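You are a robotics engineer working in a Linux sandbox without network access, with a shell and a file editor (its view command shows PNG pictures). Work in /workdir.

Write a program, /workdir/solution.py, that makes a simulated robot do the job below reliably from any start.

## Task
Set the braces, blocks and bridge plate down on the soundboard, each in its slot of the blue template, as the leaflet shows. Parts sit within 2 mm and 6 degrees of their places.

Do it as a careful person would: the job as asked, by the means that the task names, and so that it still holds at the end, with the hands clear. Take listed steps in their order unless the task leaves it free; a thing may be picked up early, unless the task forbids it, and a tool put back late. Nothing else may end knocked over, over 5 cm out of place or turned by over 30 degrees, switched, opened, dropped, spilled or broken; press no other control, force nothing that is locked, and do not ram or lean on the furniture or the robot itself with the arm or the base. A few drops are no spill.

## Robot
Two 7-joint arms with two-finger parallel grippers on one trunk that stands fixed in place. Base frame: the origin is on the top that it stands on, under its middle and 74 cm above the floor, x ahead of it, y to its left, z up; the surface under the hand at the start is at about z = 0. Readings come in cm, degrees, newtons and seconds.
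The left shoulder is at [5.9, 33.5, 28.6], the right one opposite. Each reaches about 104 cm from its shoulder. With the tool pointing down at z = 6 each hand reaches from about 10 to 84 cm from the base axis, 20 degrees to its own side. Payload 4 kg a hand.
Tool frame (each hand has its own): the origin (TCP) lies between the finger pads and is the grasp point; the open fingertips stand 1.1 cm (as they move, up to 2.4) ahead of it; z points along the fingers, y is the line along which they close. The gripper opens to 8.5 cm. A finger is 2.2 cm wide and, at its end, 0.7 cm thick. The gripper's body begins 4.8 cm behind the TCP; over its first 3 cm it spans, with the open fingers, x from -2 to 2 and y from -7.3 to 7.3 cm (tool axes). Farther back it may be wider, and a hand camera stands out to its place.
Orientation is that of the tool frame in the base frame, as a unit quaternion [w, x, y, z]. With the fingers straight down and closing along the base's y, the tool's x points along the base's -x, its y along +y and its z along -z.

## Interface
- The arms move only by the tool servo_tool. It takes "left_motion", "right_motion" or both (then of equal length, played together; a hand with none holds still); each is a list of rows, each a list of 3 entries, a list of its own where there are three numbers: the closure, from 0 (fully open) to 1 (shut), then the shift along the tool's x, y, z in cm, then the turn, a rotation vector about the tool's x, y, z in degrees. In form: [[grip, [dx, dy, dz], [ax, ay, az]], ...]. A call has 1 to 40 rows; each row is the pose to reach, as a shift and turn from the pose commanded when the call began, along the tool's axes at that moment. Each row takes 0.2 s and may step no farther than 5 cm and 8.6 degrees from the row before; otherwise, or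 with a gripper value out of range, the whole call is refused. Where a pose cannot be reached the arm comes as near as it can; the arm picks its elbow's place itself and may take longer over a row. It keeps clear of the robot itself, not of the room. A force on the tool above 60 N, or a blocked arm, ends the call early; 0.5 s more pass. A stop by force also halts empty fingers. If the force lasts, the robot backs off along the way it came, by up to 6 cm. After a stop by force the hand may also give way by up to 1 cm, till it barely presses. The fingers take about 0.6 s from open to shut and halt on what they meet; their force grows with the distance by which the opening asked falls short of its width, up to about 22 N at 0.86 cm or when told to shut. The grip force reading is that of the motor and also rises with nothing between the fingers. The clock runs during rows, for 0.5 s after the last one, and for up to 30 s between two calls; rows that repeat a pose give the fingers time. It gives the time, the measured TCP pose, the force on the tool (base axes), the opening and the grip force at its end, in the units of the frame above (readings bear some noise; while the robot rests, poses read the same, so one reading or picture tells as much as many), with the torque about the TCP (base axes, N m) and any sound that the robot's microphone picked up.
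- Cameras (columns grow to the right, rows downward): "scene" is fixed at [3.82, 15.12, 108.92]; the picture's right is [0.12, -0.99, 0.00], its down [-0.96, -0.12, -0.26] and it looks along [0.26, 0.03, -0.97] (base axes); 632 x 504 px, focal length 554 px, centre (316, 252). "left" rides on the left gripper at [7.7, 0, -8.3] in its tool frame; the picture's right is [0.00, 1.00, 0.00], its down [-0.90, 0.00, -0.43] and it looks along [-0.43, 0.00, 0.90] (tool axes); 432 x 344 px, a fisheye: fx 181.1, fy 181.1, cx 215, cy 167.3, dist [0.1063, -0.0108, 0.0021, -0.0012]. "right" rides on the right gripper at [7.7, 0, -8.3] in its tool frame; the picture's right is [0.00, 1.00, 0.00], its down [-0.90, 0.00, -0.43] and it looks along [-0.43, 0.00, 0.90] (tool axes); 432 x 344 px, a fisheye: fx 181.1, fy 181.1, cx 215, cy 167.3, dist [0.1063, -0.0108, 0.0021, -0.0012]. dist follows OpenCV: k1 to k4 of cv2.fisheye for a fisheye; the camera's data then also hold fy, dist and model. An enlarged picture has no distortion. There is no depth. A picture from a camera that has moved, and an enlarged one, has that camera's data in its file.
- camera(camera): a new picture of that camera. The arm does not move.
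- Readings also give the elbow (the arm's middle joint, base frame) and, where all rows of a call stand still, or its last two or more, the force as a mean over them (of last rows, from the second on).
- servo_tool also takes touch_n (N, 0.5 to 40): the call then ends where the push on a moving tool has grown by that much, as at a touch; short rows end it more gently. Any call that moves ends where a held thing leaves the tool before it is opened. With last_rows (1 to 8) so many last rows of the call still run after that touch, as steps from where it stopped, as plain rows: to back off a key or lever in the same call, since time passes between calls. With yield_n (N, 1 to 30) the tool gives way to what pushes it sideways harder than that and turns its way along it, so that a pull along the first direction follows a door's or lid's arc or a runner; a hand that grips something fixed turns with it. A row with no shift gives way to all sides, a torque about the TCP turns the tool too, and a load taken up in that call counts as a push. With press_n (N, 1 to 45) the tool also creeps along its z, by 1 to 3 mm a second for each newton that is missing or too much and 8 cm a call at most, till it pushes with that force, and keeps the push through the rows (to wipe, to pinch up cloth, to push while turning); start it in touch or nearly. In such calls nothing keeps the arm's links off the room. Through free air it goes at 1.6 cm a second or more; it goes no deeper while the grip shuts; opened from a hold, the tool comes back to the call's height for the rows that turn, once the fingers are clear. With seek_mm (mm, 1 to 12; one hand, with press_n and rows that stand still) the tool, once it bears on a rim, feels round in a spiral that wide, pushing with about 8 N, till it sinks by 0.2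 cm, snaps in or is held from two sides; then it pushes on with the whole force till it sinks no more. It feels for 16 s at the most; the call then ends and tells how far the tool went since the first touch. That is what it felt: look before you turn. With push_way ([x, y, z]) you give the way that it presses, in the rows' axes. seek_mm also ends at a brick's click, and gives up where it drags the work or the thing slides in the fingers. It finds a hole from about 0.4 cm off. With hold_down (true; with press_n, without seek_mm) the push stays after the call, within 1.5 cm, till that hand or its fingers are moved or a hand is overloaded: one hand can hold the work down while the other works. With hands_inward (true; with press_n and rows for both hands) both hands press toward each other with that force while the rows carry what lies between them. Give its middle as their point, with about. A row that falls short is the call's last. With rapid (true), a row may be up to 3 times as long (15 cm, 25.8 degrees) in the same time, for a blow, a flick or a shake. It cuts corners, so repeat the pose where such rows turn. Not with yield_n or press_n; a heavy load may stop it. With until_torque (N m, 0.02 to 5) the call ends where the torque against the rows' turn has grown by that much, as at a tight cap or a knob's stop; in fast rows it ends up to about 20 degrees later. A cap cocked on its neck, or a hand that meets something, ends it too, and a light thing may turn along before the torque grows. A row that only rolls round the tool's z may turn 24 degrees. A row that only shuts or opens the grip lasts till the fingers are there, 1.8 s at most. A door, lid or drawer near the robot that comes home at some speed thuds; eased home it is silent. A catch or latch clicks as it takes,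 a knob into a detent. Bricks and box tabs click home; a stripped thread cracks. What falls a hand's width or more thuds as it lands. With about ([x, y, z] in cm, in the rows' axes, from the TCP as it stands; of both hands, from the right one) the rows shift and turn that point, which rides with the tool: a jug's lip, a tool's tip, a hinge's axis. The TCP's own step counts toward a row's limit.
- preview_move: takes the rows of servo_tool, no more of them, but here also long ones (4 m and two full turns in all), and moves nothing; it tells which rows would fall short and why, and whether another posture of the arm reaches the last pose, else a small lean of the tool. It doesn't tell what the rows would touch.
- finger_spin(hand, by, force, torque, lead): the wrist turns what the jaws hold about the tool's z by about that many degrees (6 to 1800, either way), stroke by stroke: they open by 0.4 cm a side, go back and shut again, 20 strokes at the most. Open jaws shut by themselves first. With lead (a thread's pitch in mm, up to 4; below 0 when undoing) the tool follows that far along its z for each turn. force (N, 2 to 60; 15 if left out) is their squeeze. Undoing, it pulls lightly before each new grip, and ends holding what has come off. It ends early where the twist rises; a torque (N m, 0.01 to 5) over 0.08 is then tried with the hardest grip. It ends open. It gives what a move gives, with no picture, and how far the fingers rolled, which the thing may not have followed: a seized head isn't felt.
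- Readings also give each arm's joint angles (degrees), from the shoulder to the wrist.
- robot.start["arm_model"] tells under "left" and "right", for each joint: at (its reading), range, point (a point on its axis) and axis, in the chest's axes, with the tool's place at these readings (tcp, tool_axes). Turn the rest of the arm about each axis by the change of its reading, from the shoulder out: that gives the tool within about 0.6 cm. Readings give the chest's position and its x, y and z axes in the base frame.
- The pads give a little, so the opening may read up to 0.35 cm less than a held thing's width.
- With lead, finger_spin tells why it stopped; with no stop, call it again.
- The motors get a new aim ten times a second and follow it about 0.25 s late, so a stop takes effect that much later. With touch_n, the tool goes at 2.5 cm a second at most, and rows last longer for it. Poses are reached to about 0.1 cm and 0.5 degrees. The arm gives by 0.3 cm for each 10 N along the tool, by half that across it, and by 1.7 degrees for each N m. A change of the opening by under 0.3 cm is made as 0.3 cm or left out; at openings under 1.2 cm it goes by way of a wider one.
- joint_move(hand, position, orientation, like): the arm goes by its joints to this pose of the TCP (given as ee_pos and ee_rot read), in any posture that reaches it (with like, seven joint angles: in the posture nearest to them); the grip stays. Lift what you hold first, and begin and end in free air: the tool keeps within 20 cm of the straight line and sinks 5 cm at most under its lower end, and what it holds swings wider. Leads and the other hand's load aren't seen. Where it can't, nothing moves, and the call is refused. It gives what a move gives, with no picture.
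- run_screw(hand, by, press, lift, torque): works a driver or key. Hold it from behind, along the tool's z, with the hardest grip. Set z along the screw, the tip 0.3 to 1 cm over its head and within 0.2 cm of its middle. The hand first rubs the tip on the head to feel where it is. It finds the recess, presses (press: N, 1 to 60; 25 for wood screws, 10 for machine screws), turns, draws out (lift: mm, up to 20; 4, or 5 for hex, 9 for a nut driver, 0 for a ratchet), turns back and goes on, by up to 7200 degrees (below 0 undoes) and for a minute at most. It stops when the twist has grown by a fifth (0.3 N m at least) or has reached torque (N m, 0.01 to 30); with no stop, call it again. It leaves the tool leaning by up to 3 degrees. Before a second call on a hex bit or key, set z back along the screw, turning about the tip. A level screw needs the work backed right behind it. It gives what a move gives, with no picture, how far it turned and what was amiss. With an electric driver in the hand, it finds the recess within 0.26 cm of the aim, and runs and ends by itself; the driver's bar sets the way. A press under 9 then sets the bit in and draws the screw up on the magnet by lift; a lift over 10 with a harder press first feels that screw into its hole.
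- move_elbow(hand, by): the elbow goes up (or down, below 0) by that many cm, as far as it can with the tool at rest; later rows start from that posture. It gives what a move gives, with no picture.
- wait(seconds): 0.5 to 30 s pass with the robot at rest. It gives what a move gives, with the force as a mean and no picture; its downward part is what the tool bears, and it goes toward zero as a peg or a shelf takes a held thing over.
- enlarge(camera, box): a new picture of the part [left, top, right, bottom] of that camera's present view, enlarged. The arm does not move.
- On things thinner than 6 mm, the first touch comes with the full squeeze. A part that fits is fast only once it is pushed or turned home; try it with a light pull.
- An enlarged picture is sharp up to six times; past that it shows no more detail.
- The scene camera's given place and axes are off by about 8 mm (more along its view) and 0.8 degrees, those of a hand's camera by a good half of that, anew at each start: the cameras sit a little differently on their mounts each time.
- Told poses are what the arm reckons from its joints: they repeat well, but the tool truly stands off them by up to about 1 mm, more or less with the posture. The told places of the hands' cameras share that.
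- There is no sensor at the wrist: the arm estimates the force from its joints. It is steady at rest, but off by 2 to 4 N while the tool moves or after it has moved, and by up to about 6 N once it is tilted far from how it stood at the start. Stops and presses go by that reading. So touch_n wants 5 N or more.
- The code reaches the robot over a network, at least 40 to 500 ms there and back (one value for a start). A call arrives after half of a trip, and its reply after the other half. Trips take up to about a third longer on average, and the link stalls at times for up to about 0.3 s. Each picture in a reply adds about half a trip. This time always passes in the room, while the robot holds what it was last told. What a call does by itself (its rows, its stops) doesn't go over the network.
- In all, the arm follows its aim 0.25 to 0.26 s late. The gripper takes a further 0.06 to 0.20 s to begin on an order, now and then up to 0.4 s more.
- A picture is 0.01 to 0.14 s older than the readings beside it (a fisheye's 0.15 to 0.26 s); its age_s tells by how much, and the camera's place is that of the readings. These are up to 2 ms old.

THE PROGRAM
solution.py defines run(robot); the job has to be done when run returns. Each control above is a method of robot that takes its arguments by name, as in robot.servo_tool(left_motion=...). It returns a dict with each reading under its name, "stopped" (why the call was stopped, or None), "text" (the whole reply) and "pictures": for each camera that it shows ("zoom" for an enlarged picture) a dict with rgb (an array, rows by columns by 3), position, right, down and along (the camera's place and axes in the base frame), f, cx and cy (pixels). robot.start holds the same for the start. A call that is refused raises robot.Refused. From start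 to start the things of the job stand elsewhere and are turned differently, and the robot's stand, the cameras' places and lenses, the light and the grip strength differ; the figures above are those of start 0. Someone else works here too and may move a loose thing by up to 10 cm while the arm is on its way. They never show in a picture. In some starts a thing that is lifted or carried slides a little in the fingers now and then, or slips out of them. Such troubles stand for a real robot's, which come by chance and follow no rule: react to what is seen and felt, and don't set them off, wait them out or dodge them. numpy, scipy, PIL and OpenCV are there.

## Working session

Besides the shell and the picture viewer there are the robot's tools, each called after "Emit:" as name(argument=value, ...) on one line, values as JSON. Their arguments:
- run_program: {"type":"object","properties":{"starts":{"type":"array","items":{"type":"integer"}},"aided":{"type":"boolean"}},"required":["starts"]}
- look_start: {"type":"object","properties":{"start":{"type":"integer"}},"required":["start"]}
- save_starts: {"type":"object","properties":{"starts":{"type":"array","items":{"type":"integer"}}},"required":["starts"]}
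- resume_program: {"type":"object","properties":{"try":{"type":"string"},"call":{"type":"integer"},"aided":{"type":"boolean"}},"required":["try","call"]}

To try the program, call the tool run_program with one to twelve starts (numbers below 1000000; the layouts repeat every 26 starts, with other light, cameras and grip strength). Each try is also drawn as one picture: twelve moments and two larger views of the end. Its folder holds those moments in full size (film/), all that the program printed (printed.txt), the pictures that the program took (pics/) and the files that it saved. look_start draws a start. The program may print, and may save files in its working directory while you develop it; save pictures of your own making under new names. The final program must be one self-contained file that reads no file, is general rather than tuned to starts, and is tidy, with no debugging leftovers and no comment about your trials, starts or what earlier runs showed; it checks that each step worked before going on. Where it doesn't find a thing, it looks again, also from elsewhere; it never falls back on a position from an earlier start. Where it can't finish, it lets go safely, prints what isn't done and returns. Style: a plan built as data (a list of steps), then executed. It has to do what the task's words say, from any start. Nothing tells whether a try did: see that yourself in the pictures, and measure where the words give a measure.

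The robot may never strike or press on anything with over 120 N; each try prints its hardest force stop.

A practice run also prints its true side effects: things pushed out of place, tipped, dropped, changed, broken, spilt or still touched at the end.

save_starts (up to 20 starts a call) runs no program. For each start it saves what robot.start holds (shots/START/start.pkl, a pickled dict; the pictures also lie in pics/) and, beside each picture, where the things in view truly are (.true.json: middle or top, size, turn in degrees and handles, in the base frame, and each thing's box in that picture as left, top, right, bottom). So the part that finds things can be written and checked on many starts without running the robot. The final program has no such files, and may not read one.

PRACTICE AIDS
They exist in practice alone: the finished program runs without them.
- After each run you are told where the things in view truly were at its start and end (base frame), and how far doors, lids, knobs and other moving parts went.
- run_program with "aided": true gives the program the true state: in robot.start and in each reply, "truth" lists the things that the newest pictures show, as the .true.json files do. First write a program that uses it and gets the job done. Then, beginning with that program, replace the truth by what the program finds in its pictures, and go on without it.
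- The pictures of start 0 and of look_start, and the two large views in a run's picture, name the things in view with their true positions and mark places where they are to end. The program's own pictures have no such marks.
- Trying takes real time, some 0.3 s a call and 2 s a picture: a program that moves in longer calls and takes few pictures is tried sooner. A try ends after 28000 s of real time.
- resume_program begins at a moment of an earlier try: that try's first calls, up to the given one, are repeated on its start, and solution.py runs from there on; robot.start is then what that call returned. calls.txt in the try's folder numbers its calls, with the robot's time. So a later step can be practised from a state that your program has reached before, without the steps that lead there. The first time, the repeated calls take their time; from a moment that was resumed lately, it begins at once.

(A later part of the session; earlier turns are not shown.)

```bash
cd /workdir && grep -nE "^\[(4[0-4][0-9]) " runs/051_start139/printed.txt | cut -c1-220 | tail -40
```

```text
131:[400 224s]     servo_tool {'touch_n': 5} STOP stopped in row 10 (left hand): the force on the tool changed by as much as was asked; the 
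132:[404 225s] take slim cross brace [17. -9.  0.] 90.0 left cost 0.0 lean [0. 0.] x -0.0 open 2.1
133:[406 226s]    again [0.1 0.8 0. ] mm [0.   0.   0.32] deg
134:[410 227s]    again [-0.1  0.4  0. ] mm [0.   0.   0.12] deg
135:[420 232s]    took w=0.68
136:[424 235s]    held [0.3 0.6 0. ] mm [ 0.   -0.    0.17] deg
137:[427 236s]     servo_tool {'touch_n': 5} STOP stopped in row 5 (left hand): the force on the tool changed by as much as was asked; the c
138:[428 236s]    gauge 0.1
139:[432 237s]    peck -0.1
140:[434 238s]    peck -0.2
141:[435 238s]    peck 1.9
142:[437 239s]    peck -0.4
143:[438 240s]    peck 1.2
144:[440 240s]    peck 0.2
145:[441 241s]    peck 0.6
146:[441 241s] JB before [-0.2 -0.1  5.1] mm [-0.04 -0.11  0.04] deg [-1.4 -0.5  0.7] [('wi', [33.9, -9.8, 2.2], 51, [1.4, 3.1]), ('sl', [37.3, -9.5, 2.7], 0, [1.9, 3.5])]
147:[443 245s]     servo_tool {'touch_n': 5} STOP stopped in row 2 (left hand): the force on the tool changed by as much as was asked; the c
148:[444 245s]     servo_tool {'touch_n': 7} STOP stopped in row 4 (left hand): the force on the tool changed by as much as was asked; the c
149:[444 246s] JB after [-0.4  0.2  3.6] mm [ 0.19  0.17 -0.06] deg [-1.  -0.4  1.3] [('wi', [33.9, -9.8, 2.2], 60, [1.5, 3.0]), ('sl', [37.3, -9.6, 2.6], 1, [1.6, 3.5])]
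150:[444 246s]    insert True [ 0.3  0.1 -3.6] mm [-0.19  0.17  0.06] deg dz 3.6 [-1.  -0.4  1.3]
```

```bash
cd /workdir && cat src/80_worker.py
```

```text
# ---------------------------------------------------------------- moving about and looking

LOOKS = 70  # places that one search may go to
SEARCH_GRID = [(x, y, -TEMPLATE_TOP) for x in range(-63, 28, 18) for y in range(-27, 28, 18)]  # in the template's frame


def around(points, radius):
    """The corners of a level square round each point."""
    return (np.reshape(points, (-1, 1, 3)) + rectangle(2 * radius, 2 * radius, 0)).reshape(-1, 3)


def side_offsets(part, sides):
    """Where a camera may stand, from the part, to see it from those sides."""
    return [part.foot[:3, :3] @ (x, side * y, z) for x, y, z in ((0, 17, 19), (9, 17, 20), (-9, 17, 20), (0, 15, 26))
            for side in sides]


class Worker:
    """Moves the arms through the room and keeps what is known of it up to date."""

    def __init__(self, robot):
        self.hands = [Hand(robot, name) for name in ("left", "right")]
        template = self.find_template(robot)
        self.room = Room(self.hands, template, Walls([hand.overview for hand in self.hands], template))
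        for hand in self.hands:
            hand.parking = max(PARKINGS, key=lambda angles: min(
                0, self.room.gap_to_furniture(hand.chain.body(angles, HAND_ROUGHLY)[0])))
        self.able = []       # the hands whose cameras are calibrated
        self.hints = []      # the points of each thing that showed but could not be made out
        self.suspect = None  # where a part was lost
        self.begun = False   # a part has been touched
        self.unsure = False  # something went wrong that may have disturbed the seated parts

    def find_template(self, robot):
        """The template's rough pose, from the hands' cameras or else from the fixed one."""
        for _ in range(3):
            template = spot_template([hand.overview for hand in self.hands])
            if template is None:
                picture = robot.camera(camera="scene")["pictures"]["scene"]
                template = spot_template([View(picture, Camera(picture), pose(picture["position"] - LENS))])
            if template is not None:
                return template
            for hand in self.hands:
                hand.look_round()
        raise Trouble("the template is not to be seen")

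    def travel(self, hand, angles, goal=None):
        """Takes the arm to a posture, with an idle other one out of the way. Returns whether there was a free way."""
        other = self.room.other(hand)
        if angles is not hand.parking and other.load is None:
            self.park(other)
        goal = hand.chain.forward(angles)[0] if goal is None else goal
        for _ in range(4):
            stops = self.room.route(hand, hand.angles, angles, hand.riding, other.angles)
            if stops is None:
                break
            if all(hand.swing(stop, goal if stop is angles else hand.chain.forward(stop)[0]) for stop in stops):
                return True
        return False

    def park(self, hand):
        if not hand.parked and not self.travel(hand, hand.parking):
            raise Trouble(f"the {hand.name} arm has no free way to its rest")

    def look(self, hand, points):
        view = hand.look(points)
        other = self.room.other(hand)
        view.hidden = view.behind(np.vstack([
            self.room.fixed, hand.chain.body(hand.angles, hand_shape(round(hand.opening, 1)))[0],
            other.chain.body(other.angles, HAND_ROUGHLY)[0]]))
        view.hidden[[0, -1]] = view.hidden[:, [0, -1]] = 1
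        return view

    def viewpoints(self, hand, target, eyes, yaws):
        """Yields postures that put the camera at one of the eyes, with the target in plain sight."""
        for pitch, swivel, eye in itertools.product((0, 20, -20, 40), SWIVELS[:3], eyes):
            if gaps_to_spheres(beads(eye, target + 2 * unit(eye - target), 0, 1), self.room.fixed).min() < 0:
                continue
            goals = [pose(eye) @ tool_turn(yaw, pitch) @ pose(-LENS) for yaw in yaws]
            askew = [np.linalg.norm((hand.pixels(goal, target) - (215, 110)) / (110, 65)) for goal in goals]
            postures = [hand.chain.posture(goal, swivel) for goal, off in zip(goals, askew) if off < 1]
            postures = [angles for angles in postures
                        if angles is not None and abs(angles[0]) < BACKWARD
                        and self.room.gap_in_travel(hand, angles, hand.riding) > 0.5]
            if postures:
                yield min(postures, key=lambda angles: abs(angles - hand.angles).max())

    def face(self, target, offsets, hands=None, yaws=range(0, 360, 30)):
        """Takes a camera to one of the offsets from the target, the earlier the better. Returns its hand, or None."""
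        for hand in hands or self.hands_for(target):
            for angles in itertools.islice(self.viewpoints(hand, target, [target + way for way in offsets], yaws), 3):
                if self.travel(hand, angles):
                    return hand
        return None

    def hands_for(self, point):
        """The hands with a calibrated camera, the handier for that place first."""
        return sorted(self.able, key=lambda hand: np.linalg.norm(point - hand.chain.shoulder) + 25 * hand.parked)

    def calibrate(self, hand, turned):
        """Finds how the hand's camera sits, from views of the template that are turned against each other."""
        room, views = self.room, []
        inward = heading(hand.chain.shoulder - room.template[:3, 3])
        offsets = [(0, 0, 26)] + [move(flat(0, 0, 0, inward + way), (9, 0, 25)) for way in (180, 0, 90, -90)]
        for turn, x, y in ((-135, -6, 0), (-45, 5, 3), (45, -6, 0), (135, 5, -3)):
            target = move(room.template, (x, y, 0))
            if self.face(target, offsets, [hand], [inward + turned + turn + by for by in (0, 20, -20)]):
                views.append(self.look(hand, around(target, 20)))
        template = calibrate(views, room.template, [part.corners for part in room.parts]) if len(views) > 1 else None
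        if template is not None:
            self.able.append(hand)
            room.template, room.walls = template, Walls([each.overview for each in self.hands], template)
            for view in views:
                self.note(view)

    def review(self, wood, part):
        """Checks a known part against the wood that a view shows. Returns whether the view casts doubt on it."""
        room, view, rested = self.room, wood.view, self.room.without(part).rested
        hiding = room.hiding(wood.pale, part) + (room.rest_corners() if wood.pale else [])
        wood, cover = wood.without(grown(view.cover(hiding), 2)), view.cover([part.corners])
        expected = cv2.countNonZero(cover & wood.clear)
        if not view.sees_well(part.middle) or expected < 150 or wood.shown(part) < 0.3:
            return False
        patch = wood.at(part)
        if len(patch.pixels) < 0.2 * expected or len(patch.rim) < 12:
            room.loose.remove(part)
            self.hints.append(part.middle[None])
            return False
        fitted = (patch.fitted if is_ready(part) and not part.tumbled else patch.refitted)(part, rested)
        match = patch.match(fitted)
        own = patch.within(grown(cover, view.span(0.35, 3, 12)))  # where another one has come to touch it
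        if match < 0.7 and len(own.rim) > max(12, 0.65 * own.border.sum()):
            if own.match(apart := own.fitted(part, rested)) > 0.75:
                fitted, match = apart, own.match(apart)
        if match < 0.5:
            return True
        part.stance, part.foot = fitted.stance, fitted.foot
        return False

    def sought(self, doubted):
        return [*self.missing(), *(part.shape.size[0] for part in doubted if part in self.room.loose)]

    def discover(self, patch, doubted):
        """Adds the part that a patch shows, in place of the doubted ones that it overlaps."""
        room, lost = self.room, self.sought(doubted) if self.begun else []
        part = patch.view.sees_well(patch.spot) and patch.recognised(room.without(*doubted).rested, lost)
        if not part:
            return None
        part.tumbled = self.begun or not is_ready(part)
        room.loose = [old for old in room.loose if old not in doubted or not patch.overlap(old)] + [part]
        if part.shape is PLATE and room.rests is None:
            room.rests = [] if room.on_board(part.middle) else [raised(part.foot, -REST_SIZE[2])]
        return part

    def hint_at(self, patch):
        """Keeps the place of a patch that could not be made out, if its size is that of a part or a piece of one."""
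        raised_spots, spots = (patch.view.on_plane(patch.pixels[::5], z) for z in (TEMPLATE_TOP + 0.5, 0.8))
        on_blue = TEMPLATE.under(local(self.room.template, raised_spots)).mean() > 0.5
        if (0.25 if on_blue else 0.8) < len(patch.pixels) * patch.view.grain(spots[0]) ** 2 < 80:
            self.hints.append(raised_spots if self.room.on_board(raised_spots).mean() > 0.5 else spots)

    def unexplained(self, wood, doubted, bridging):
        """The pieces of wood on the table that belong neither to a known part nor to the plate's rest."""
        room, view = self.room, wood.view
        rests = view.cover(room.rest_corners(0.8))
        pieces = wood.without(grown(view.cover(room.hiding(wood.pale, *doubted)), 2)).pieces(bridging)
        return [piece for piece in pieces
                if room.walls.gaps(as_spheres(piece.spot))[0] > 0.6 and rests[piece.mask > 0].mean() < 0.85]

    def untangle(self, pieces, doubted):
        """Looks for long braces among pieces of spruce that have run together or are cut apart."""
        if pieces:
            for strip in replace(pieces[0], mask=np.max([piece.mask for piece in pieces], axis=0)).strips(3):
                if len(strip.pixels) and not self.discover(strip, doubted):
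                    self.hint_at(strip)

    def note(self, view):
        """Brings the list of loose parts up to date with a view. Returns the parts that it casts doubt on."""
        room = self.room
        template = fit_template(view, room.template, [part.corners for part in room.parts])
        backdrop = BLUE_OR_PLATE if any(step.shape is PLATE for step in room.seated) else BLUE
        pale, dark = woods(view, room.template if template is None else template, backdrop)
        doubted = [part for part in list(room.loose) if self.review(pale if part.shape.pale else dark, part)]
        for wood, bridging in itertools.product((dark, pale), (3, 1)):
            if wood is pale and bridging == 1 and self.begun and max(self.sought(doubted), default=0) > 6:
                self.untangle(self.unexplained(wood, doubted, 1), doubted)
            for patch in self.unexplained(wood, doubted, bridging):
                if not self.discover(patch, doubted) and bridging == 1:
                    self.hint_at(patch)
        known = grown(view.cover([part.corners for part in room.loose]), 2)
        colours = view.colours(view.project(TABLE_GRID))
        table = is_wood(colours) & (abs(paleness(colours)) < 0.02) | ~view.spared(known, TABLE_GRID)
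        room.vote(np.where(table, 3, -1) * view.spared(view.hidden, TABLE_GRID))
        return [part for part in doubted if part in room.loose]

    def missing(self):
        """The lengths of the parts that are still to be set and have not been seen."""
        return (Counter(step.shape.size[0] for step in PLAN if step not in self.room.seated)
                - Counter(part.shape.size[0] for part in self.room.loose))

    def examine(self, spot, earlier_eyes):
        """Looks at a place from a new side, if possible with nothing fixed in front of it or behind it."""
        def crowding(offset):
            sight = np.linspace(np.r_[spot + offset, 0], np.r_[spot + (0, 0, 1), 5], 25)
            return -min(0, gaps_to_spheres(sight, self.room.fixed).min())

        offsets = [(0, 0, 30)] + [move(flat(0, 0, 0, way), (aside, 0, 27))
                                  for aside in (11, 19) for way in range(0, 360, 45)]
        offsets = [way for way in offsets if all(np.linalg.norm(spot + way - eye) > 10 for eye in earlier_eyes)]
        hand = self.face(spot, sorted(offsets, key=crowding)[:7])
        if hand:
            earlier = len(self.hints)
            self.note(self.look(hand, around(spot, 18)))
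            near = [hint for hint in self.hints[earlier:] if np.linalg.norm(hint - spot, axis=1).min() < 5]
            for hint in sorted(near, key=len, reverse=True)[:2]:
                if self.missing():
                    self.note(self.look(hand, around(hint, 3)))
            earlier_eyes.append(move(hand.tool, LENS))

    def rub(self, hand, reach, shifts):
        """Presses the shut fingertips on a part and takes it through the level shifts. Returns whether it could."""
        hand.set_opening(0)
        if not self.travel(hand, reach.angles, reach.hover):
            return False
        hand.descend(raised(reach.tool, 2))
        hand.press(reach.tool, beyond=0.8)
        hand.play([shifted(hand.aim, shift) for shift in shifts], press_n=6, push_way=(-hand.tool[2, :3]).tolist())
        hand.rise()
        return True

    def drag(self, part, away=(0, 0, 0)):
        """Drags a part to where it has more room, if possible in the direction `away`. Returns whether it could."""
        for hand in self.hands_for(part.middle):
            reach, shift = plan_drag(self.room, hand, part, away) or (None, None)
            if reach and self.rub(hand, reach, np.linspace((0, 0, 0), shift, 12)):
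                self.unsure = True
                return True
        return False

    def stir(self, spot):
        """Drags what cannot be made out there by one end, if it can only be a lost part. Returns whether it did."""
        room = self.room
        hints = [hint for hint in self.hints if np.linalg.norm(hint.mean(axis=0) - spot) < 3 and len(hint) > 3]
        if not hints or not self.begun:
            return False
        hint = max(hints, key=len)
        way = max(hint - hint.mean(axis=0), key=np.linalg.norm)
        end = hint.mean(axis=0) + unit(way) * max(0, np.linalg.norm(way) - 1.5)
        ours = BOARD.distance(local(room.template, end)) < 1 or room.is_bare(as_spheres(end))
        return ours and self.drag(room.rested(Part(stances_of(SHORT_BRACE)[1], flat(*end, heading(way)))), unit(way))

    def next_look(self, visits):
        """The place most worth a look, whether something unclear showed there, and how often it has been looked at."""
        def repeats(spot):
            return sum(np.linalg.norm(spot - visit) < 5 for visit in visits)

        def cost(option):
            spot, hinted, count = option
            return 10 * count + 14 * (1 + count) * (not hinted) + 1000 * (count > 2) + np.linalg.norm(spot - middle)

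        room, middle = self.room, self.suspect
        if middle is None:
            middle = np.mean([part.middle for part in room.loose] or [room.template[:3, 3]], axis=0)
        hints = [hint.mean(axis=0) for hint in self.hints]
        spots = [(spot, True) for spot in hints if room.gap_to_parts(as_spheres(spot)) > 0.5]
        spots += [(spot, False) for spot in move(room.template, SEARCH_GRID)]
        return min(((spot, hinted, repeats(spot)) for spot, hinted in spots if room.in_bounds(spot)), key=cost)

    def search(self, steps):
        """Looks at what has not been made out, and over the table, till the parts for these steps are known.

        Any other part that has just been lost is looked for, too, for a while. Returns whether they are known.
        """
        def found():
            return not any(step.shape.size[0] in self.missing() for step in steps)

        visits, eyes, stirs = [], [], 0
        if self.suspect is not None:
            self.hints.append(self.suspect * (1, 1, 0) + [(0, 0, 1)])
        for look in range(LOOKS):
            if found() and (self.suspect is None or look > 8 or not self.missing()):
                break
            spot, hinted, count = self.next_look(visits)
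            self.examine(spot, eyes if count else [])
            visits.append(spot)
            eyes += [move(hand.tool, LENS) for hand in self.hands]
            if count == 2 and hinted and stirs < 4 and not found() and self.stir(spot):
                visits = [visit for visit in visits if np.linalg.norm(spot - visit) > 5]
                self.hints = [hint for hint in self.hints if np.linalg.norm(hint.mean(axis=0) - spot) > 5]
                self.hints.append(spot[None])
                eyes, stirs = [], stirs + 1
        self.hints, self.suspect = [], None
        return found()

    def confirm(self, view, part):
        """Measures a part anew, as far as the view shows it."""
        before = part.frame
        doubted = self.note(view)
        distance, angle = gap_between(before, part.frame)
        if part in doubted:
            raise self.lost(part, f"the {part.shape.name} does not look as it did")
        if part not in self.room.loose or distance > 1.5 or angle > 20:
            raise Trouble(f"the {part.shape.name} is not where it was", near=part.middle)

    def lost(self, part, why):
        """Forgets where a part is, so that it is looked for anew. Returns the trouble."""
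        self.room.loose.remove(part)
        return Trouble(why, near=part.middle)

    def find_facing(self, part):
        """Looks at a brace from the side: whether it is upright, and of a cross brace which it is and how it faces."""
        def in_sight(offset):
            sights = np.vstack([beads(mark, part.middle + offset, 0.3, 0.3) for mark in marks])
            return self.room.gap_to_boxes(sights, skip=part) > 0

        out = NOTCH_X if part.shape.notch_z else part.shape.size[0] / 2 - 0.5
        marks = move(part.frame, [(-out, 0, 0.9), (out, 0, 0.9)])
        offsets = list(filter(in_sight, side_offsets(part, self.room.chance.permutation((1, -1)))))
        while part.unclear and (hand := self.face(part.middle, offsets)):
            view = self.look(hand, around(part.corners[:4], 2))
            self.confirm(view, part)
            part.tumbled = False
            if part.shape.notch_z:
                options = [Part(standing(shape), part.foot @ turn)
                           for shape in (WIDE_BRACE, SLIM_BRACE) for turn in (pose(), HALF_TURN)]
                *_, second, best = sorted(options, key=lambda option: notch_evidence(view, option))
                if notch_evidence(view, best) > max(0.025, 1.5 * notch_evidence(view, second)):
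                    part.stance, part.foot, part.facing_known = best.stance, best.foot, True
            offsets = [offset for offset in offsets if np.linalg.norm(part.middle + offset - view.eye[:3, 3]) > 4]
```

```bash
cd /workdir && cat src/90_job.py
```

```text
# ---------------------------------------------------------------- the job

VIEW_HEIGHT = 1.4  # the least of a held part over the template while both are measured: clear of the seated braces
THIN = 1.0         # a lower part leaves the fingers so little hold that its height has to be felt
ATTEMPTS = 24      # transfers that a step may take
FUMBLES = 4        # tries in a row to take a part, before it is dragged elsewhere

PECKS = [move(flat(0, 0, 0, 137.5 * turn), (0.035 * turn ** 0.5, 0, 0)) for turn in range(45)]  # an even spread

# The slim brace's way from the lap joint into its slot: x, y and z of its notch, the dip of its long end, its yaw.
INTO_SLOT = [
    (0, 0, 0.55, 0, 0), (0.12, 0, 0.55, 0.4, 0),                                      # the long end dips,
    (0.12, 0, 0.55, 1.0, 1.3), (0.12, 0, 0.55, 1.4, -1.5), (0.12, 0, 0.55, 1.8, 1.5),  # sways into the slot
    (0.12, 0, 0.55, 2.1, -0.8), (-0.2, 0, 0.55, 2.1, 0),                              # and butts on its end;
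    (-0.2, 0.12, 0.35, 1.4, 0.4), (-0.2, -0.12, 0.2, 0.8, -0.4), (-0.2, 0.12, 0.08, 0.3, 0.4),  # the rest follows
    (0, 0, 0, 0, 0)]


def about_notch(x, y, z, dip=0, yaw=0):
    return pose((x + NOTCH_X, y, z), (0, -dip, yaw)) @ pose((-NOTCH_X, 0, 0))


CIRCLING = [move(flat(0, 0, 0, 1440 * share), (0.22 * np.sin(np.pi * share), 0, 0)) for share in np.linspace(0, 1, 37)]


class Job(Worker):
    """Carries out the plan."""

    def __init__(self, robot):
        super().__init__(robot)
        self.attempts = Counter()  # by step, and by step, hand and grasp
        self.fumbles = 0           # tries in a row to take a part

    def feel(self, hand, part, reach):
        """Touches a thin part with the shut fingertips. Returns how much higher it lies than was thought."""
        above = hand.aim
        tips = local(part.foot, move(above, rectangle(PAD_WIDTH, 1.4, tip_reach(0))))
        hand.set_opening(0)
        higher = hand.press(raised(above, part.stance.size[2] - tips[:, 2].min()), beyond=1.1, stride=0.15)
        touched = hand.stopped
        hand.slide(above)
        hand.set_opening(reach.opening)
        fingers = placed(raised(reach.tool, higher), hand_shape(round(reach.opening, 1)))
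        if not touched or self.room.gap_to_things(fingers, skip=part) < -0.25:
            raise self.lost(part, f"the {part.shape.name} is not to be felt where the fingers can take it")
        return higher

    def take(self, hand, part, grasp):
        """Measures the part twice more on the way down, grips it and lifts it."""
        higher = 0
        for height in (2.5, 0):
            self.confirm(self.look(hand, around(part.corners, 4)), part)
            reach = plan_reach(self.room, hand, part, grasp.tool, grasp.width)
            if reach is None:
                raise Trouble(f"there is no room for the fingers at the {part.shape.name}")
            if abs(reach.opening - hand.asked) > 0.1:
                hand.set_opening(reach.opening)
            hand.over(reach.tool)
            if not hand.descend(raised(reach.tool, height + higher)):
                raise self.lost(part, f"the fingers met something at the {part.shape.name}")
            if height and part.stance.size[2] < THIN:
                higher = self.feel(hand, part, reach)
        hand.settle(raised(reach.tool, higher))
        fits = hand.grip(part, grasp.width)
        if not fits and (is_ready(part) or part.shape is PLATE or hand.opening < 0.4):
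            hand.release(reach.opening)
            raise self.lost(part, f"the fingers missed the {part.shape.name}")
        self.room.loose.remove(part)
        miss = (inv(raised(part.frame, higher) @ grasp.tool) @ hand.tool)[:3, 3]
        hand.load, hand.held = part, inv(grasp.holding @ pose(miss * (1, 0, 1)))
        self.fumbles, self.unsure = 0, True
        hand.rise()
        if not fits:
            raise Trouble(f"the {part.shape.name} is held askew")

    def set_down(self, hand, reach):
        """Leaves the held part on the table."""
        if not self.travel(hand, reach.angles, reach.hover):
            raise Trouble(f"there is no free way for the {hand.load.shape.name}")
        with contextlib.suppress(Slip):
            hand.descend(raised(reach.tool, 1.8))
            hand.press(reach.tool, beyond=0.6)
        hand.release(max(reach.opening, hand.opening + 0.7))
        self.room.loose.append(reach.part)
        hand.rise()

    def hand_over(self, giver, give, relay):
        """Passes the held part to the other hand, which sets it down."""
        taker, take = relay.hand, relay.pick
        taker.set_opening(take.opening)
        if not (self.travel(giver, give.angles, give.hover) and giver.slide(give.tool)
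                and self.travel(taker, take.angles, take.hover)):
            raise Trouble("the hands cannot get together")
        try:
            tool = giver.tool @ giver.held @ relay.grasp.holding
            if taker.slide(tool, touch_n=7) and taker.grip(take.part, relay.grasp.width):
                taker.load, taker.held = take.part, inv(relay.grasp.holding)
                giver.release(give.opening)
        finally:
            for hand, reach in ((taker, take), (giver, give)):
                if hand.load is None:
                    hand.set_opening(reach.opening)
                    hand.slide(reach.hover)
        if taker.load is None:
            raise Trouble(f"the other hand missed the {take.part.shape.name}")
        self.set_down(taker, relay.put)

    def showing_places(self, hand, seat):
        """Poses of the tool beside the seat at which the slot's end and the held part's would show, the best first."""
        room, shape, lens = self.room, hand.load.shape, local(hand.held, LENS)
        side = np.sign(lens[0])
        end = shape.corners[side * shape.corners[:, 0] > 0]
        end = np.vstack([end + (side * out, 0, 0) for out in (0, 0.3, 0.6)])

        def flaws(frame):
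            behind = ground_behind(move(frame, lens), move(frame, end))
            blue = BLUE.under(behind) & (gaps_to_spheres(as_spheres(move(room.template, behind)), room.fixed) > 0.3)
            crowding = max(0, 2 - room.gap_to_furniture(as_spheres(move(room.template @ frame, shape.corners))))
            aside = np.linalg.norm(local(seat, frame[:3, 3])[:2] + (side * 1.5, 0))
            return 10 * (1 - blue.mean()) + 2 * crowding + aside

        frames = [raised(seat, VIEW_HEIGHT + shape.sag - seat[2, 3]) @ pose((x, way * (y + shape.size[1]), 0))
                  for x in (0, 1.5, -1.5, 3, -3) for y in (0.6, 1.2, 2) for way in (1, -1)]
        return [room.template @ frame @ inv(hand.held) for frame in sorted(frames, key=flaws)]

    def show(self, hand, tool, angles):
        """Brings the held part to a showing place, in a posture like `angles`. Returns whether it could."""
        hover = raised(tool, HOVER_FLOOR + hand.sag - lowest(placed(tool, hand.riding)))
        postures = [hand.chain.follow(goal, angles) for goal in (tool, hover)]
        if any(posture is None or hand.chain.slack(posture) < 1 for posture in postures):
            return False
        spheres = hand.chain.body(postures, hand.riding).reshape(-1, 4)
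        if self.room.gap_to_furniture(spheres) < -0.3 or self.room.gap_to_things(spheres) < 0:
            return False
        hand.rise()
        return self.travel(hand, postures[1], hover) and hand.slide(tool)

    def line_up(self, hand, reach):
        """Measures the held part and the template in one view. Returns the tool's pose that seats the part."""
        room, shape = self.room, hand.load.shape
        seat = inv(room.template) @ reach.part.frame
        reached = (tool for tool in self.showing_places(hand, seat) if self.show(hand, tool, reach.angles))
        for tool in itertools.islice(reached, 3):
            view = self.look(hand, around(move(tool @ hand.held, shape.corners[:4]), 4 if shape.pale else 5.5))
            held = Part(standing(shape), hand.tool @ hand.held)
            template = fit_template(view, room.template, [part.corners for part in room.parts + [held]])
            if template is not None:
                higher = template[2, 3] - TEMPLATE_TOP
                frame = fit_held(view, raised(held.frame, higher), shape)
                if frame is not None:
                    hand.held = inv(hand.tool) @ raised(frame, -higher)
                    return template @ seat @ inv(frame) @ hand.tool
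        raise Trouble(f"the {shape.name} cannot be lined up with its slot")

    def join(self, hand, goal):
        """Works the slim brace into the lap joint and its slot. Returns whether it may be let go."""
        def tool(*station):
            return goal @ hand.held @ about_notch(*station) @ inv(hand.held)

        def passes(spot, edge):
            low = tool(*spot, edge - 0.35)
            hand.slide(low, stride=0.3)
            return hand.tool[2, 3] - low[2, 3] < 0.1

        def peck(spots, edges):
            """Taps at one spot after the other till the brace gets past the edges at those heights."""
            for spot in spots:
                high = tool(*spot, 1.9)
                hand.play([raised(hand.aim, high[2, 3] - hand.aim[2, 3])] * 2 + [high])
                if all(passes(spot, edge) for edge in edges):
                    return spot
            raise Trouble("the cross braces do not go together")

        aside = 0.3 * np.sign(inv(hand.held)[0, 3] - NOTCH_X)  # so that only the other's notch lets it pass
        hand.settle(tool(aside, 0, 1.9))
        _, across = peck([(aside, x) for x, _, _ in PECKS], edges=[1.55])
        x, y = peck([(x, across + 0.6 * y) for x, y, _ in PECKS], edges=[1.55, 0.8])
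        stations = np.add(INTO_SLOT, (x, y / 2, 0, 0, 0))
        hand.play([tool(*row) for a, b in zip(stations, stations[1:]) for row in np.linspace(a, b, 5)[1:]])
        return hand.press(tool(*stations[-1])) < SLOT_DEPTH

    def gauge(self, hand, goal):
        """Touches the held part down beside its seat. Returns how far it has slid down in the fingers."""
        beside = (0, 0.3, SLOT_DEPTH)
        if hand.load.shape is SLIM_BRACE:  # on the wide brace, right under the fingers so that it does not tip
            beside = (NOTCH_X - inv(hand.held)[0, 3], 0.9, WIDE_BRACE.size[2])
        goal = goal @ hand.held @ pose(beside) @ inv(hand.held)
        hand.over(goal)
        hand.slide(raised(goal, hand.sag))
        slid = hand.press(goal)
        hand.slide(raised(hand.aim, 0.4))
        return slid

    def insert(self, hand, goal):
        """Lowers the held part and feels for the slot. Returns whether it sank in."""
        hand.over(goal)
        if hand.load.shape is SLIM_BRACE:
            return self.join(hand, goal)
        hand.settle(raised(goal, SLOT_DEPTH + hand.sag))
        height = hand.press(goal)
        for _ in range(2):
            if height > SUNK:
                hand.play([hand.aim], press_n=6, seek_mm=2, push_way=(-hand.tool[2, :3]).tolist())
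                height = hand.tool[2, 3] - goal[2, 3]
        return height <= SUNK

    def seat(self, hand, step, reach):
        """Sets the held part into its slot and lets go. One that slips out right over the slot may well fall in."""
        held, goal = hand.held, self.line_up(hand, reach)
        slid = 0 if step.shape is PLATE else self.gauge(hand, goal)
        goal = raised(goal, slid)
        if slid > SUNK:
            hand.held = inv(hand.tool) @ raised(hand.tool @ held, -slid)
            hand.rise()
            goal = self.line_up(hand, reach)
        with contextlib.suppress(Slip):
            if not self.insert(hand, goal):
                raise Trouble(f"the {step.shape.name} does not go into its slot")
        hand.release(reach.opening)
        self.room.seated[step] = Part(standing(step.shape), self.room.template @ step.seat)
        hand.rise()

    def judge(self, view, steps):
        """Whether the view shows the parts of these steps in their seats; None for one that it cannot tell of."""
        room = self.room
        template = fit_template(view, room.template, [part.corners for part in room.parts])
        return [None if template is None else shows_seated(
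            view, template, step, [part.corners for part in room.parts if part is not room.seated[step]])
            for step in steps]

    def verdicts(self, step, side):
        """Whether each end of a part shows in its seat, as seen from one side."""
        part, length = self.room.seated[step], step.shape.size[0]
        hand = self.face(part.middle, side_offsets(part, [side]))
        spots = [move(part.frame, (x, 0, 0)) for x in ([0] if length < 11 else [-length / 4, length / 4])]
        return [self.judge(self.look(hand, around(spot, 7)), [step])[0] for spot in spots if hand]

    def sits(self, step):
        """Looks at a part from one side, and from the other if it is flat or in doubt."""
        verdicts = self.verdicts(step, 1)
        if step.shape is PLATE or not verdicts or not all(verdicts):
            verdicts += self.verdicts(step, -1)
        return verdicts.count(False) <= (step.shape is not PLATE and verdicts.count(True) > 1)

    def unseat(self, step):
        """Counts a step's part as loose again, and looks where it is."""
        part = self.room.seated.pop(step)
        self.examine(part.middle, [])
        if step.shape.size[0] in self.missing():
            self.room.loose.append(replace(part, tumbled=True))

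    def check(self, hand, step, reach):
        """Makes sure that a part sits in its slot."""
        if not (self.sits(step) or step.shape is PLATE and self.rub(hand, reach, CIRCLING) and self.sits(step)):
            self.unseat(step)
            raise Trouble(f"the {step.shape.name} does not sit in its slot")

    def inspect(self):
        """Looks over all the seated parts once more, and closely at the doubtful ones. Returns whether all sit."""
        room, steps, verdicts = self.room, list(self.room.seated), []
        for turn in (0, 90) if steps else ():
            offsets = [move(flat(0, 0, 0, turn + way), (17, 0, 27)) for way in (200, 20, 170, -10)]
            if hand := self.face(room.template[:3, 3], offsets):
                verdicts.append(self.judge(self.look(hand, around(room.template[:3, 3], 17)), steps))
        shown = [step for step, *seen in zip(steps, *verdicts) if any(seen) and False not in seen]
        out = [step for step in steps if step not in shown and not self.sits(step)]
        for step in out:
            print(f"Trouble: the {step.shape.name} has come out of its slot.")
            self.unseat(step)
        self.unsure = False
        return not out

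    def candidates(self, step):
        """The loose parts that a step could use, the nearest to its slot first."""
        def fitting():
            return [part for part in parts if part.shape is step.shape and not part.unclear]

        parts = sorted((part for part in self.room.loose if part.shape.size[0] == step.shape.size[0]),
                       key=lambda part: np.linalg.norm(part.middle - (self.room.template @ step.seat)[:3, 3]))
        for part in parts if self.fumbles <= FUMBLES else []:
            if part.unclear and is_ready(part) and part in self.room.loose and not fitting():
                self.find_facing(part)
        if usable := [part for part in fitting() or parts if part in self.room.loose
                      and (part.unclear or part.shape is step.shape)]:
            return usable
        for part in parts:
            part.facing_known, part.tumbled = False, True
        raise Trouble(f"none of the parts looks like the {step.shape.name}")

    def transfers(self, step):
        """Yields ways to get on with a step: its part goes to the seat or to a better place, or another one yields."""
        def best(count, plan, part, aim):
            ways = plan(room, self.hands_for(part.middle), part, aim)
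            fresh = (way for way in ways if self.attempts[step, way.hand, way.grasp] < 2)
            return itertools.islice(plain_first(fresh), count)

        def clearing(others):
            for other in others:
                yield from best(3, plan_clearing, other, parts[0])

        room, seat, parts = self.room, self.room.template @ step.seat, self.candidates(step)
        others = sorted(room.without(parts[0]).loose, key=lambda other: gap_of(parts[0], other))
        yield from clearing(other for other in others if lies_on(other, parts[0]))
        for stray in [part for part in room.loose if room.on_board(part.middle)]:
            yield from best(6, plan_staging, stray, seat) if stray in parts else clearing([stray])
        for part in parts:
            yield from best(4, plan_setting, part, seat)
        for part in parts[:2]:
            yield from best(6, plan_staging, part, seat)
        yield from clearing(other for other in others[:3] if gap_of(parts[0], other) < 7)

    def sits_after_all(self, part):
        """Whether a part that was taken for loose shows in a slot of its own. It then counts as seated."""
        room = self.room
        for step in self.undone():
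            seated = Part(standing(step.shape), room.template @ step.seat)
            if part.shape is step.shape and np.linalg.norm((part.middle - seated.middle)[:2]) < 0.6:
                room.loose.remove(part)
                room.seated[step] = seated
                if self.sits(step):
                    return True
                del room.seated[step]
                room.loose.append(part)
        return False

    def dislodge(self, part):
        """Drags a part that cannot be taken, or else one that hems it in, and has that looked for anew."""
        self.fumbles = 0
        if self.sits_after_all(part):
            return
        for other in sorted(self.room.loose, key=lambda other: gap_of(part, other)):
            if gap_of(part, other) < 3 and self.drag(other):
                raise self.lost(other, f"the {other.shape.name} had to be dragged clear")
        raise self.lost(part, f"there is no way to take the {part.shape.name}")

    def carry_out(self, step, transfer):
        """Takes the part that the hand hovers over, and gets it to where the transfer ends."""
        hand = transfer.hand
        self.attempts[step, hand, transfer.grasp] += 1
        self.begun = True
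        self.take(hand, transfer.pick.part, transfer.grasp)
        if transfer.to_slot:
            self.seat(hand, step, transfer.put)
            self.check(hand, step, transfer.put)
        elif transfer.relay:
            self.hand_over(hand, transfer.put, transfer.relay)
        else:
            self.set_down(hand, transfer.put)
        self.unsure = False

    def advance(self, step):
        """Makes one transfer toward a step."""
        self.fumbles += 1
        for transfer in self.transfers(step):
            hand, pick = transfer.hand, transfer.pick
            if self.fumbles > FUMBLES:
                return self.dislodge(pick.part)
            if transfer.is_free(self.room):
                hand.set_opening(pick.opening)
                if self.travel(hand, pick.angles, pick.hover):
                    return self.carry_out(step, transfer)
        return self.dislodge(self.candidates(step)[0])

    def put_away(self, hand):
        """Sets the held part down at a free place, else where it came from, else right below."""
        room, part = self.room, hand.load
        places = list(itertools.islice(free_places(room, part.shape.size, hand.tool[:3, 3]), 400)) + [part.foot]
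        puts = plan_puts(room, hand, part, stances_of(part.shape), inv(hand.held), hand.span, places)
        for reach in itertools.islice(puts, 12):
            if room.route(hand, hand.angles, reach.angles, hand.riding):
                self.set_down(hand, reach)
                return
        hand.slide(raised(hand.aim, -hand.aim[2, 3]), touch_n=5)
        hand.release(hand.span + 1)
        self.hints.append(hand.tool[None, :3, 3])
        hand.rise()

    def recover(self):
        """Gets both hands up, and empty."""
        for hand in self.hands:
            hand.rise()
            if hand.load is not None:
                self.put_away(hand)

    def persist(self, action, attempts):
        """Repeats an action till it reports that it is done, recovering from troubles. Returns whether it did."""
        for _ in range(attempts):
            try:
                self.recover()
                if action():
                    return True
            except Trouble as trouble:
                print(f"Trouble: {trouble}.")
                self.suspect = trouble.near
            except Exception as error:  # a refused call or a fit that breaks down must not leave a part in the hand
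                print(f"Trouble: {error!r}.")
        return False

    def get_bearings(self):
        """Calibrates the cameras and looks for all the parts. Returns whether a hand can be used."""
        for turned, hand in itertools.product((0, 45), self.hands[::-1]):
            if hand not in self.able:
                self.calibrate(hand, turned)
        if self.able:
            self.search(PLAN)
        return bool(self.able)

    def undone(self):
        return [step for step in PLAN if step not in self.room.seated]

    def do(self, step):
        """Carries out a step of the plan. Returns whether its part sits in the slot."""
        if self.room.is_blocked(step):
            print(f"Trouble: the robot's own foot stands in the slot of the {step.shape.name}.")
            return False
        while step not in self.room.seated and self.attempts[step] < ATTEMPTS:
            self.attempts[step] += 1
            if self.search([step]):
                self.advance(step)
            else:
                self.attempts[step] += ATTEMPTS // 2
        return step in self.room.seated

    def work(self):
        """Goes through the open steps in order. Returns whether it is at an end: all done, or a step given up."""
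        if self.unsure:
            self.inspect()
        return not all(self.do(step) for step in self.undone()) or self.inspect()

    def withdraw(self):
        for hand in self.hands:
            self.park(hand)
        return True


def run(robot):
    try:
        job = Job(robot)
    except Trouble as trouble:
        print(f"Nothing is done: {trouble}.")
        return
    if job.persist(job.get_bearings, 3):
        job.persist(job.work, 3 * ATTEMPTS)
    job.persist(job.withdraw, 4)
    undone = [step.shape.name for step in job.undone()]
    print("Not done: " + ", ".join(undone) if undone else "All parts sit in their slots.")
```

```bash
cd /workdir && cat src/60_hand.py; cat /tmp/x9.py; cat dev/joinbench.py
```

```text
# ---------------------------------------------------------------- driving a hand

SUNK = 0.15  # over where it should bear, a thing counts as down


class Trouble(Exception):
    """Something did not go as it should; the step may be tried again, after a look at the place `near`."""

    def __init__(self, why, near=None):
        super().__init__(why)
        self.near = near


class Slip(Trouble):
    """A part has turned in the fingers, or has left them."""


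class Hand:
    """An arm with its gripper and camera, and the latest readings of it."""

    def __init__(self, robot, name):
        start = robot.start
        self.robot, self.name = robot, name
        self.chain = Chain(start["arm_model"][name], from_axes(start["chest position"], start["chest axes"]))
        self.camera = Camera(start["pictures"][name])
        self.asked = FULL_OPENING            # the opening asked for
        self.refused, self.shunned = [], []  # postures, and poses of the tool, that the arm would not go to
        self.load, self.held, self.span = None, None, 0  # the part in the hand, its pose there and its width
        self.parking = PARKINGS[0]
        self.read(start)
        self.aim = self.tool
        self.overview = View(start["pictures"][name], self.camera, self.tool)

    def read(self, reply):
        axes = Rotation.from_quat(np.roll(reply[f"{self.name}_ee_rot"], -1)).as_matrix().T
        self.tool = from_axes(reply[f"{self.name}_ee_pos"], axes)
        self.angles = np.array(reply[f"{self.name}_joint angles"], float)
        self.opening = reply[f"{self.name}_gripper_width"]
        self.stopped = reply["stopped"]
        if self.stopped:
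            self.aim = self.tool
        if self.load is not None and self.opening < self.span - 0.35:
            name, self.span = self.load.shape.name, self.opening
            if self.opening > 0.37:
                raise Slip(f"the {name} turned in the fingers", near=self.tool[:3, 3])
            self.load = None
            raise Slip(f"the {name} slipped out of the fingers", near=self.tool[:3, 3])

    @property
    def parked(self):
        return abs(self.angles - self.parking).max() < 15

    @property
    def sag(self):
        return 0 if self.load is None else self.load.shape.sag

    @property
    def riding(self):
        """Spheres of the gripper and its load, in the tool frame."""
        if self.load is None:
            return hand_shape(round(self.opening, 1))
        return loaded_hand(self.opening, self.load.shape, self.held)

    def play(self, poses, **options):
        """Goes through the poses, a row each. Returns whether the call ran to its end."""
        steps = [inv(self.aim) @ goal for goal in poses]
        rows = [[1 - self.asked / FULL_OPENING, step[:3, 3].tolist(), turn_of(step).tolist()] for step in steps]
        reply = self.robot.servo_tool(**{f"{self.name}_motion": rows}, **options)
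        self.aim = poses[-1]
        self.read(reply)
        return not self.stopped

    def slide(self, goal, stride=1.5, **options):
        """Goes straight to `goal`, by `stride` cm a row at most."""
        distance, angle = gap_between(self.aim, goal)
        count = min(40, int(max(distance / stride, angle / 4)) + 1)
        return self.play([between(self.aim, goal, (row + 1) / count) for row in range(count)], **options)

    def set_opening(self, opening):
        self.asked = min(opening, FULL_OPENING)
        self.play([self.aim])

    def grip(self, part, width):
        """Closes gently on a part where it is that wide. Returns whether the fingers found it so."""
        for opening in (width + 0.3, width - 0.2, 0):
            self.set_opening(opening)
        self.span = self.opening
        either = part.shape.notch_z > 0 and not part.facing_known  # of the two cross braces
        return abs(self.opening - width) < 0.14 + 0.2 * either

    def release(self, opening):
        self.load = None
        self.set_opening(opening)

    def swing(self, angles, goal, leg=50):
        """Goes by the joints to the pose `goal` in the posture `angles`. Returns whether the arm took the way.

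        The legs are short enough to be straight; where the arm refuses one, it is offered shorter ones.
        """
        count = int(abs((angles - self.angles) * (1, 1, 1, 1, 1, 1, 0.4)).max() / leg) + 1
        for share, like in enumerate(np.linspace(self.angles, angles, count + 1)[1:], 1):
            aim = goal if share == count else self.chain.forward(like)[0]
            try:
                reply = self.robot.joint_move(
                    hand=self.name, position=aim[:3, 3].tolist(), like=like.tolist(),
                    orientation=np.roll(Rotation.from_matrix(aim[:3, :3]).as_quat(), 1).tolist())
            except self.robot.Refused:
                if leg > 15:
                    return self.swing(angles, goal, 15)
                self.refused.append(like)
                return False
            self.aim = aim
            self.read(reply)
            if self.stopped:
                raise Trouble(f"the {self.name} arm was stopped: {self.stopped}")
            if np.linalg.norm(np.subtract(*self.chain.forward([self.angles, like])[1][:, 3])) > ELBOW_ROOM:
                self.refused.append(like)
                return False
        return True

    def over(self, goal):
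        """Goes level till the tool stands over `goal`."""
        self.slide(raised(goal, self.aim[2, 3] - goal[2, 3]))

    def descend(self, goal):
        """Goes down to `goal`. Returns whether nothing was in the way."""
        free = self.slide(goal, touch_n=7)
        if free and gap_between(self.tool, goal)[0] > 1:
            self.shunned.append(goal)
            raise Trouble(f"the {self.name} arm does not get down there")
        return free

    def press(self, goal, beyond=0.3, stride=0.25):
        """Goes down till the tool bears; again and harder if that seems early. Returns its height over `goal`."""
        self.slide(raised(goal, -beyond), stride, touch_n=5)
        if self.tool[2, 3] - goal[2, 3] > SUNK:
            self.slide(raised(goal, -beyond), 0.1, touch_n=7)
        return self.tool[2, 3] - goal[2, 3]

    def settle(self, goal):
        """Goes to `goal`, and makes up for half of what the arm falls short while that is much."""
        self.slide(goal)
        for _ in range(3):
            distance, angle = gap_between(self.tool, goal)
            if distance < 0.06 and angle < 0.25:
                break
            self.play([self.aim @ inv(self.tool) @ between(self.tool, goal, 0.5)])
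            self.aim = goal

    def rise(self):
        """Goes straight up to the height of travel."""
        lacking = HOVER_FLOOR + self.sag - lowest(placed(self.tool, self.riding))
        if lacking > 1:
            self.slide(raised(self.aim, lacking))

    def look_round(self):
        """Takes a new whole picture from higher up."""
        self.slide(raised(self.aim, 5))
        self.read(self.robot.wait(seconds=0.5))
        self.overview = View(self.robot.camera(camera=self.name)["pictures"][self.name], self.camera, self.tool)

    def pixels(self, tool, points):
        """Where points show in the whole picture, with the tool at that pose."""
        return self.overview.project(move(self.overview.tool, local(tool, points)))

    def look(self, points):
        """Comes to rest and takes an enlarged picture of the points, as far as the camera sees them."""
        self.read(self.robot.wait(seconds=0.5))
        pixels, size = self.pixels(self.tool, points), self.overview.rgb.shape[1::-1]
        low, high = np.clip([pixels.min(axis=0), pixels.max(axis=0)], (95, 0), (size[0] - 95, 235))
        side = max(*(high - low), 72)
        corner = np.clip((low + high - side) / 2, 0, np.subtract(size, side))
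        reply = self.robot.enlarge(camera=self.name, box=np.r_[corner, corner + side].astype(int).tolist())
        return View(reply["pictures"]["zoom"], self.camera, self.tool)
RESUME = ('/workdir/runs/047_start124', 367)
def _tr(hand, tag=''):
    r = hand.robot.r.camera(camera='scene'); T = [t for t in r['truth'] if 'cross' in t['name']]
    if len(T) < 2: T = [t for t in hand.robot.r.camera(camera=hand.name)['truth'] if 'cross' in t['name']]
    _p(tag, _e(GOAL[0] @ hand.held, hand.tool @ hand.held), np.array(hand.robot.last['left_force']), [(t['name'][:2], t['centre'], t['tilt'], t['foot_top_z']) for t in T])
GOAL = []
_join0 = Job.join
def _join(self, hand, goal):
    GOAL[:] = [goal]
    play0 = Hand.play
    def play(self, poses, **o):
        if len(poses) > 30:
            for k in range(0, len(poses), 4): r = play0(self, poses[k:k + 4], **o); _tr(self, 'st%d' % (k // 4 + 1))
            return r
        r = play0(self, poses, **o); _tr(self); return r
    Hand.play = play
    try: r = _join0(self, hand, goal)
    finally: Hand.play = play0
    hand.release(2.0); _tr(hand, 'released')
    raise SystemExit
Job.join = _join
def _tr(hand, tag=''):
    T = [t for t in hand.robot.r.camera(camera=hand.name)['truth'] if 'cross' in t['name']]
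    _p('JB', tag, _e(GOAL[0] @ hand.held, hand.tool @ hand.held), np.array(hand.robot.last[hand.name + '_force']), [(t['name'][:2], t['centre'], t['tilt'], t['foot_top_z']) for t in T])
GOAL = []
_join0 = Job.join
def _join(self, hand, goal):
    GOAL[:] = [goal]
    play0 = Hand.play
    def play(self, poses, **o):
        if len(poses) > 30: _tr(self, 'before')
        return play0(self, poses, **o)
    Hand.play = play
    try: r = _join0(self, hand, goal)
    finally: Hand.play = play0
    _tr(hand, 'after')
    return r
Job.join = _join
Job.undone = lambda self: [s for s in PLAN[7:9] if s not in self.room.seated]
def _run(robot):
    job = Job(robot)
    job.persist(job.get_bearings, 3)
    for k in range(6):
        job.attempts.clear()
        job.persist(job.work, 6)
        if job.undone(): break
        if k < 5:
            part = job.room.seated.pop(PLAN[8]); job.room.loose.append(replace(part, facing_known=True))
    job.persist(job.withdraw, 4)
Job.inspect0 = Job.inspect
Job.inspect = lambda self: self.inspect0() if self.unsure else True
```

```bash
cd /workdir && ls runs/050_start132 runs/050_start132/film | head -40; cat runs/050_start132/printed.txt
```

```text
runs/050_start132:
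calls.txt
film
film.png
pics
printed.txt
solution.py

runs/050_start132/film:
00_0s.png
01_41s.png
02_94s.png
03_135s.png
04_190s.png
05_268s.png
06_419s.png
07_577s.png
08_721s.png
09_848s.png
10_1053s.png
11_1198s.png
Trouble: the short brace slipped out of the fingers.
Trouble: the short brace slipped out of the fingers.
Trouble: the short brace slipped out of the fingers.
Trouble: there is no room for the fingers at the short brace.
Trouble: the robot's own foot stands in the slot of the wide cross brace.
Not done: wide cross brace, slim cross brace, long tone bar, short tone bar, transverse bar, tail block, neck block
```

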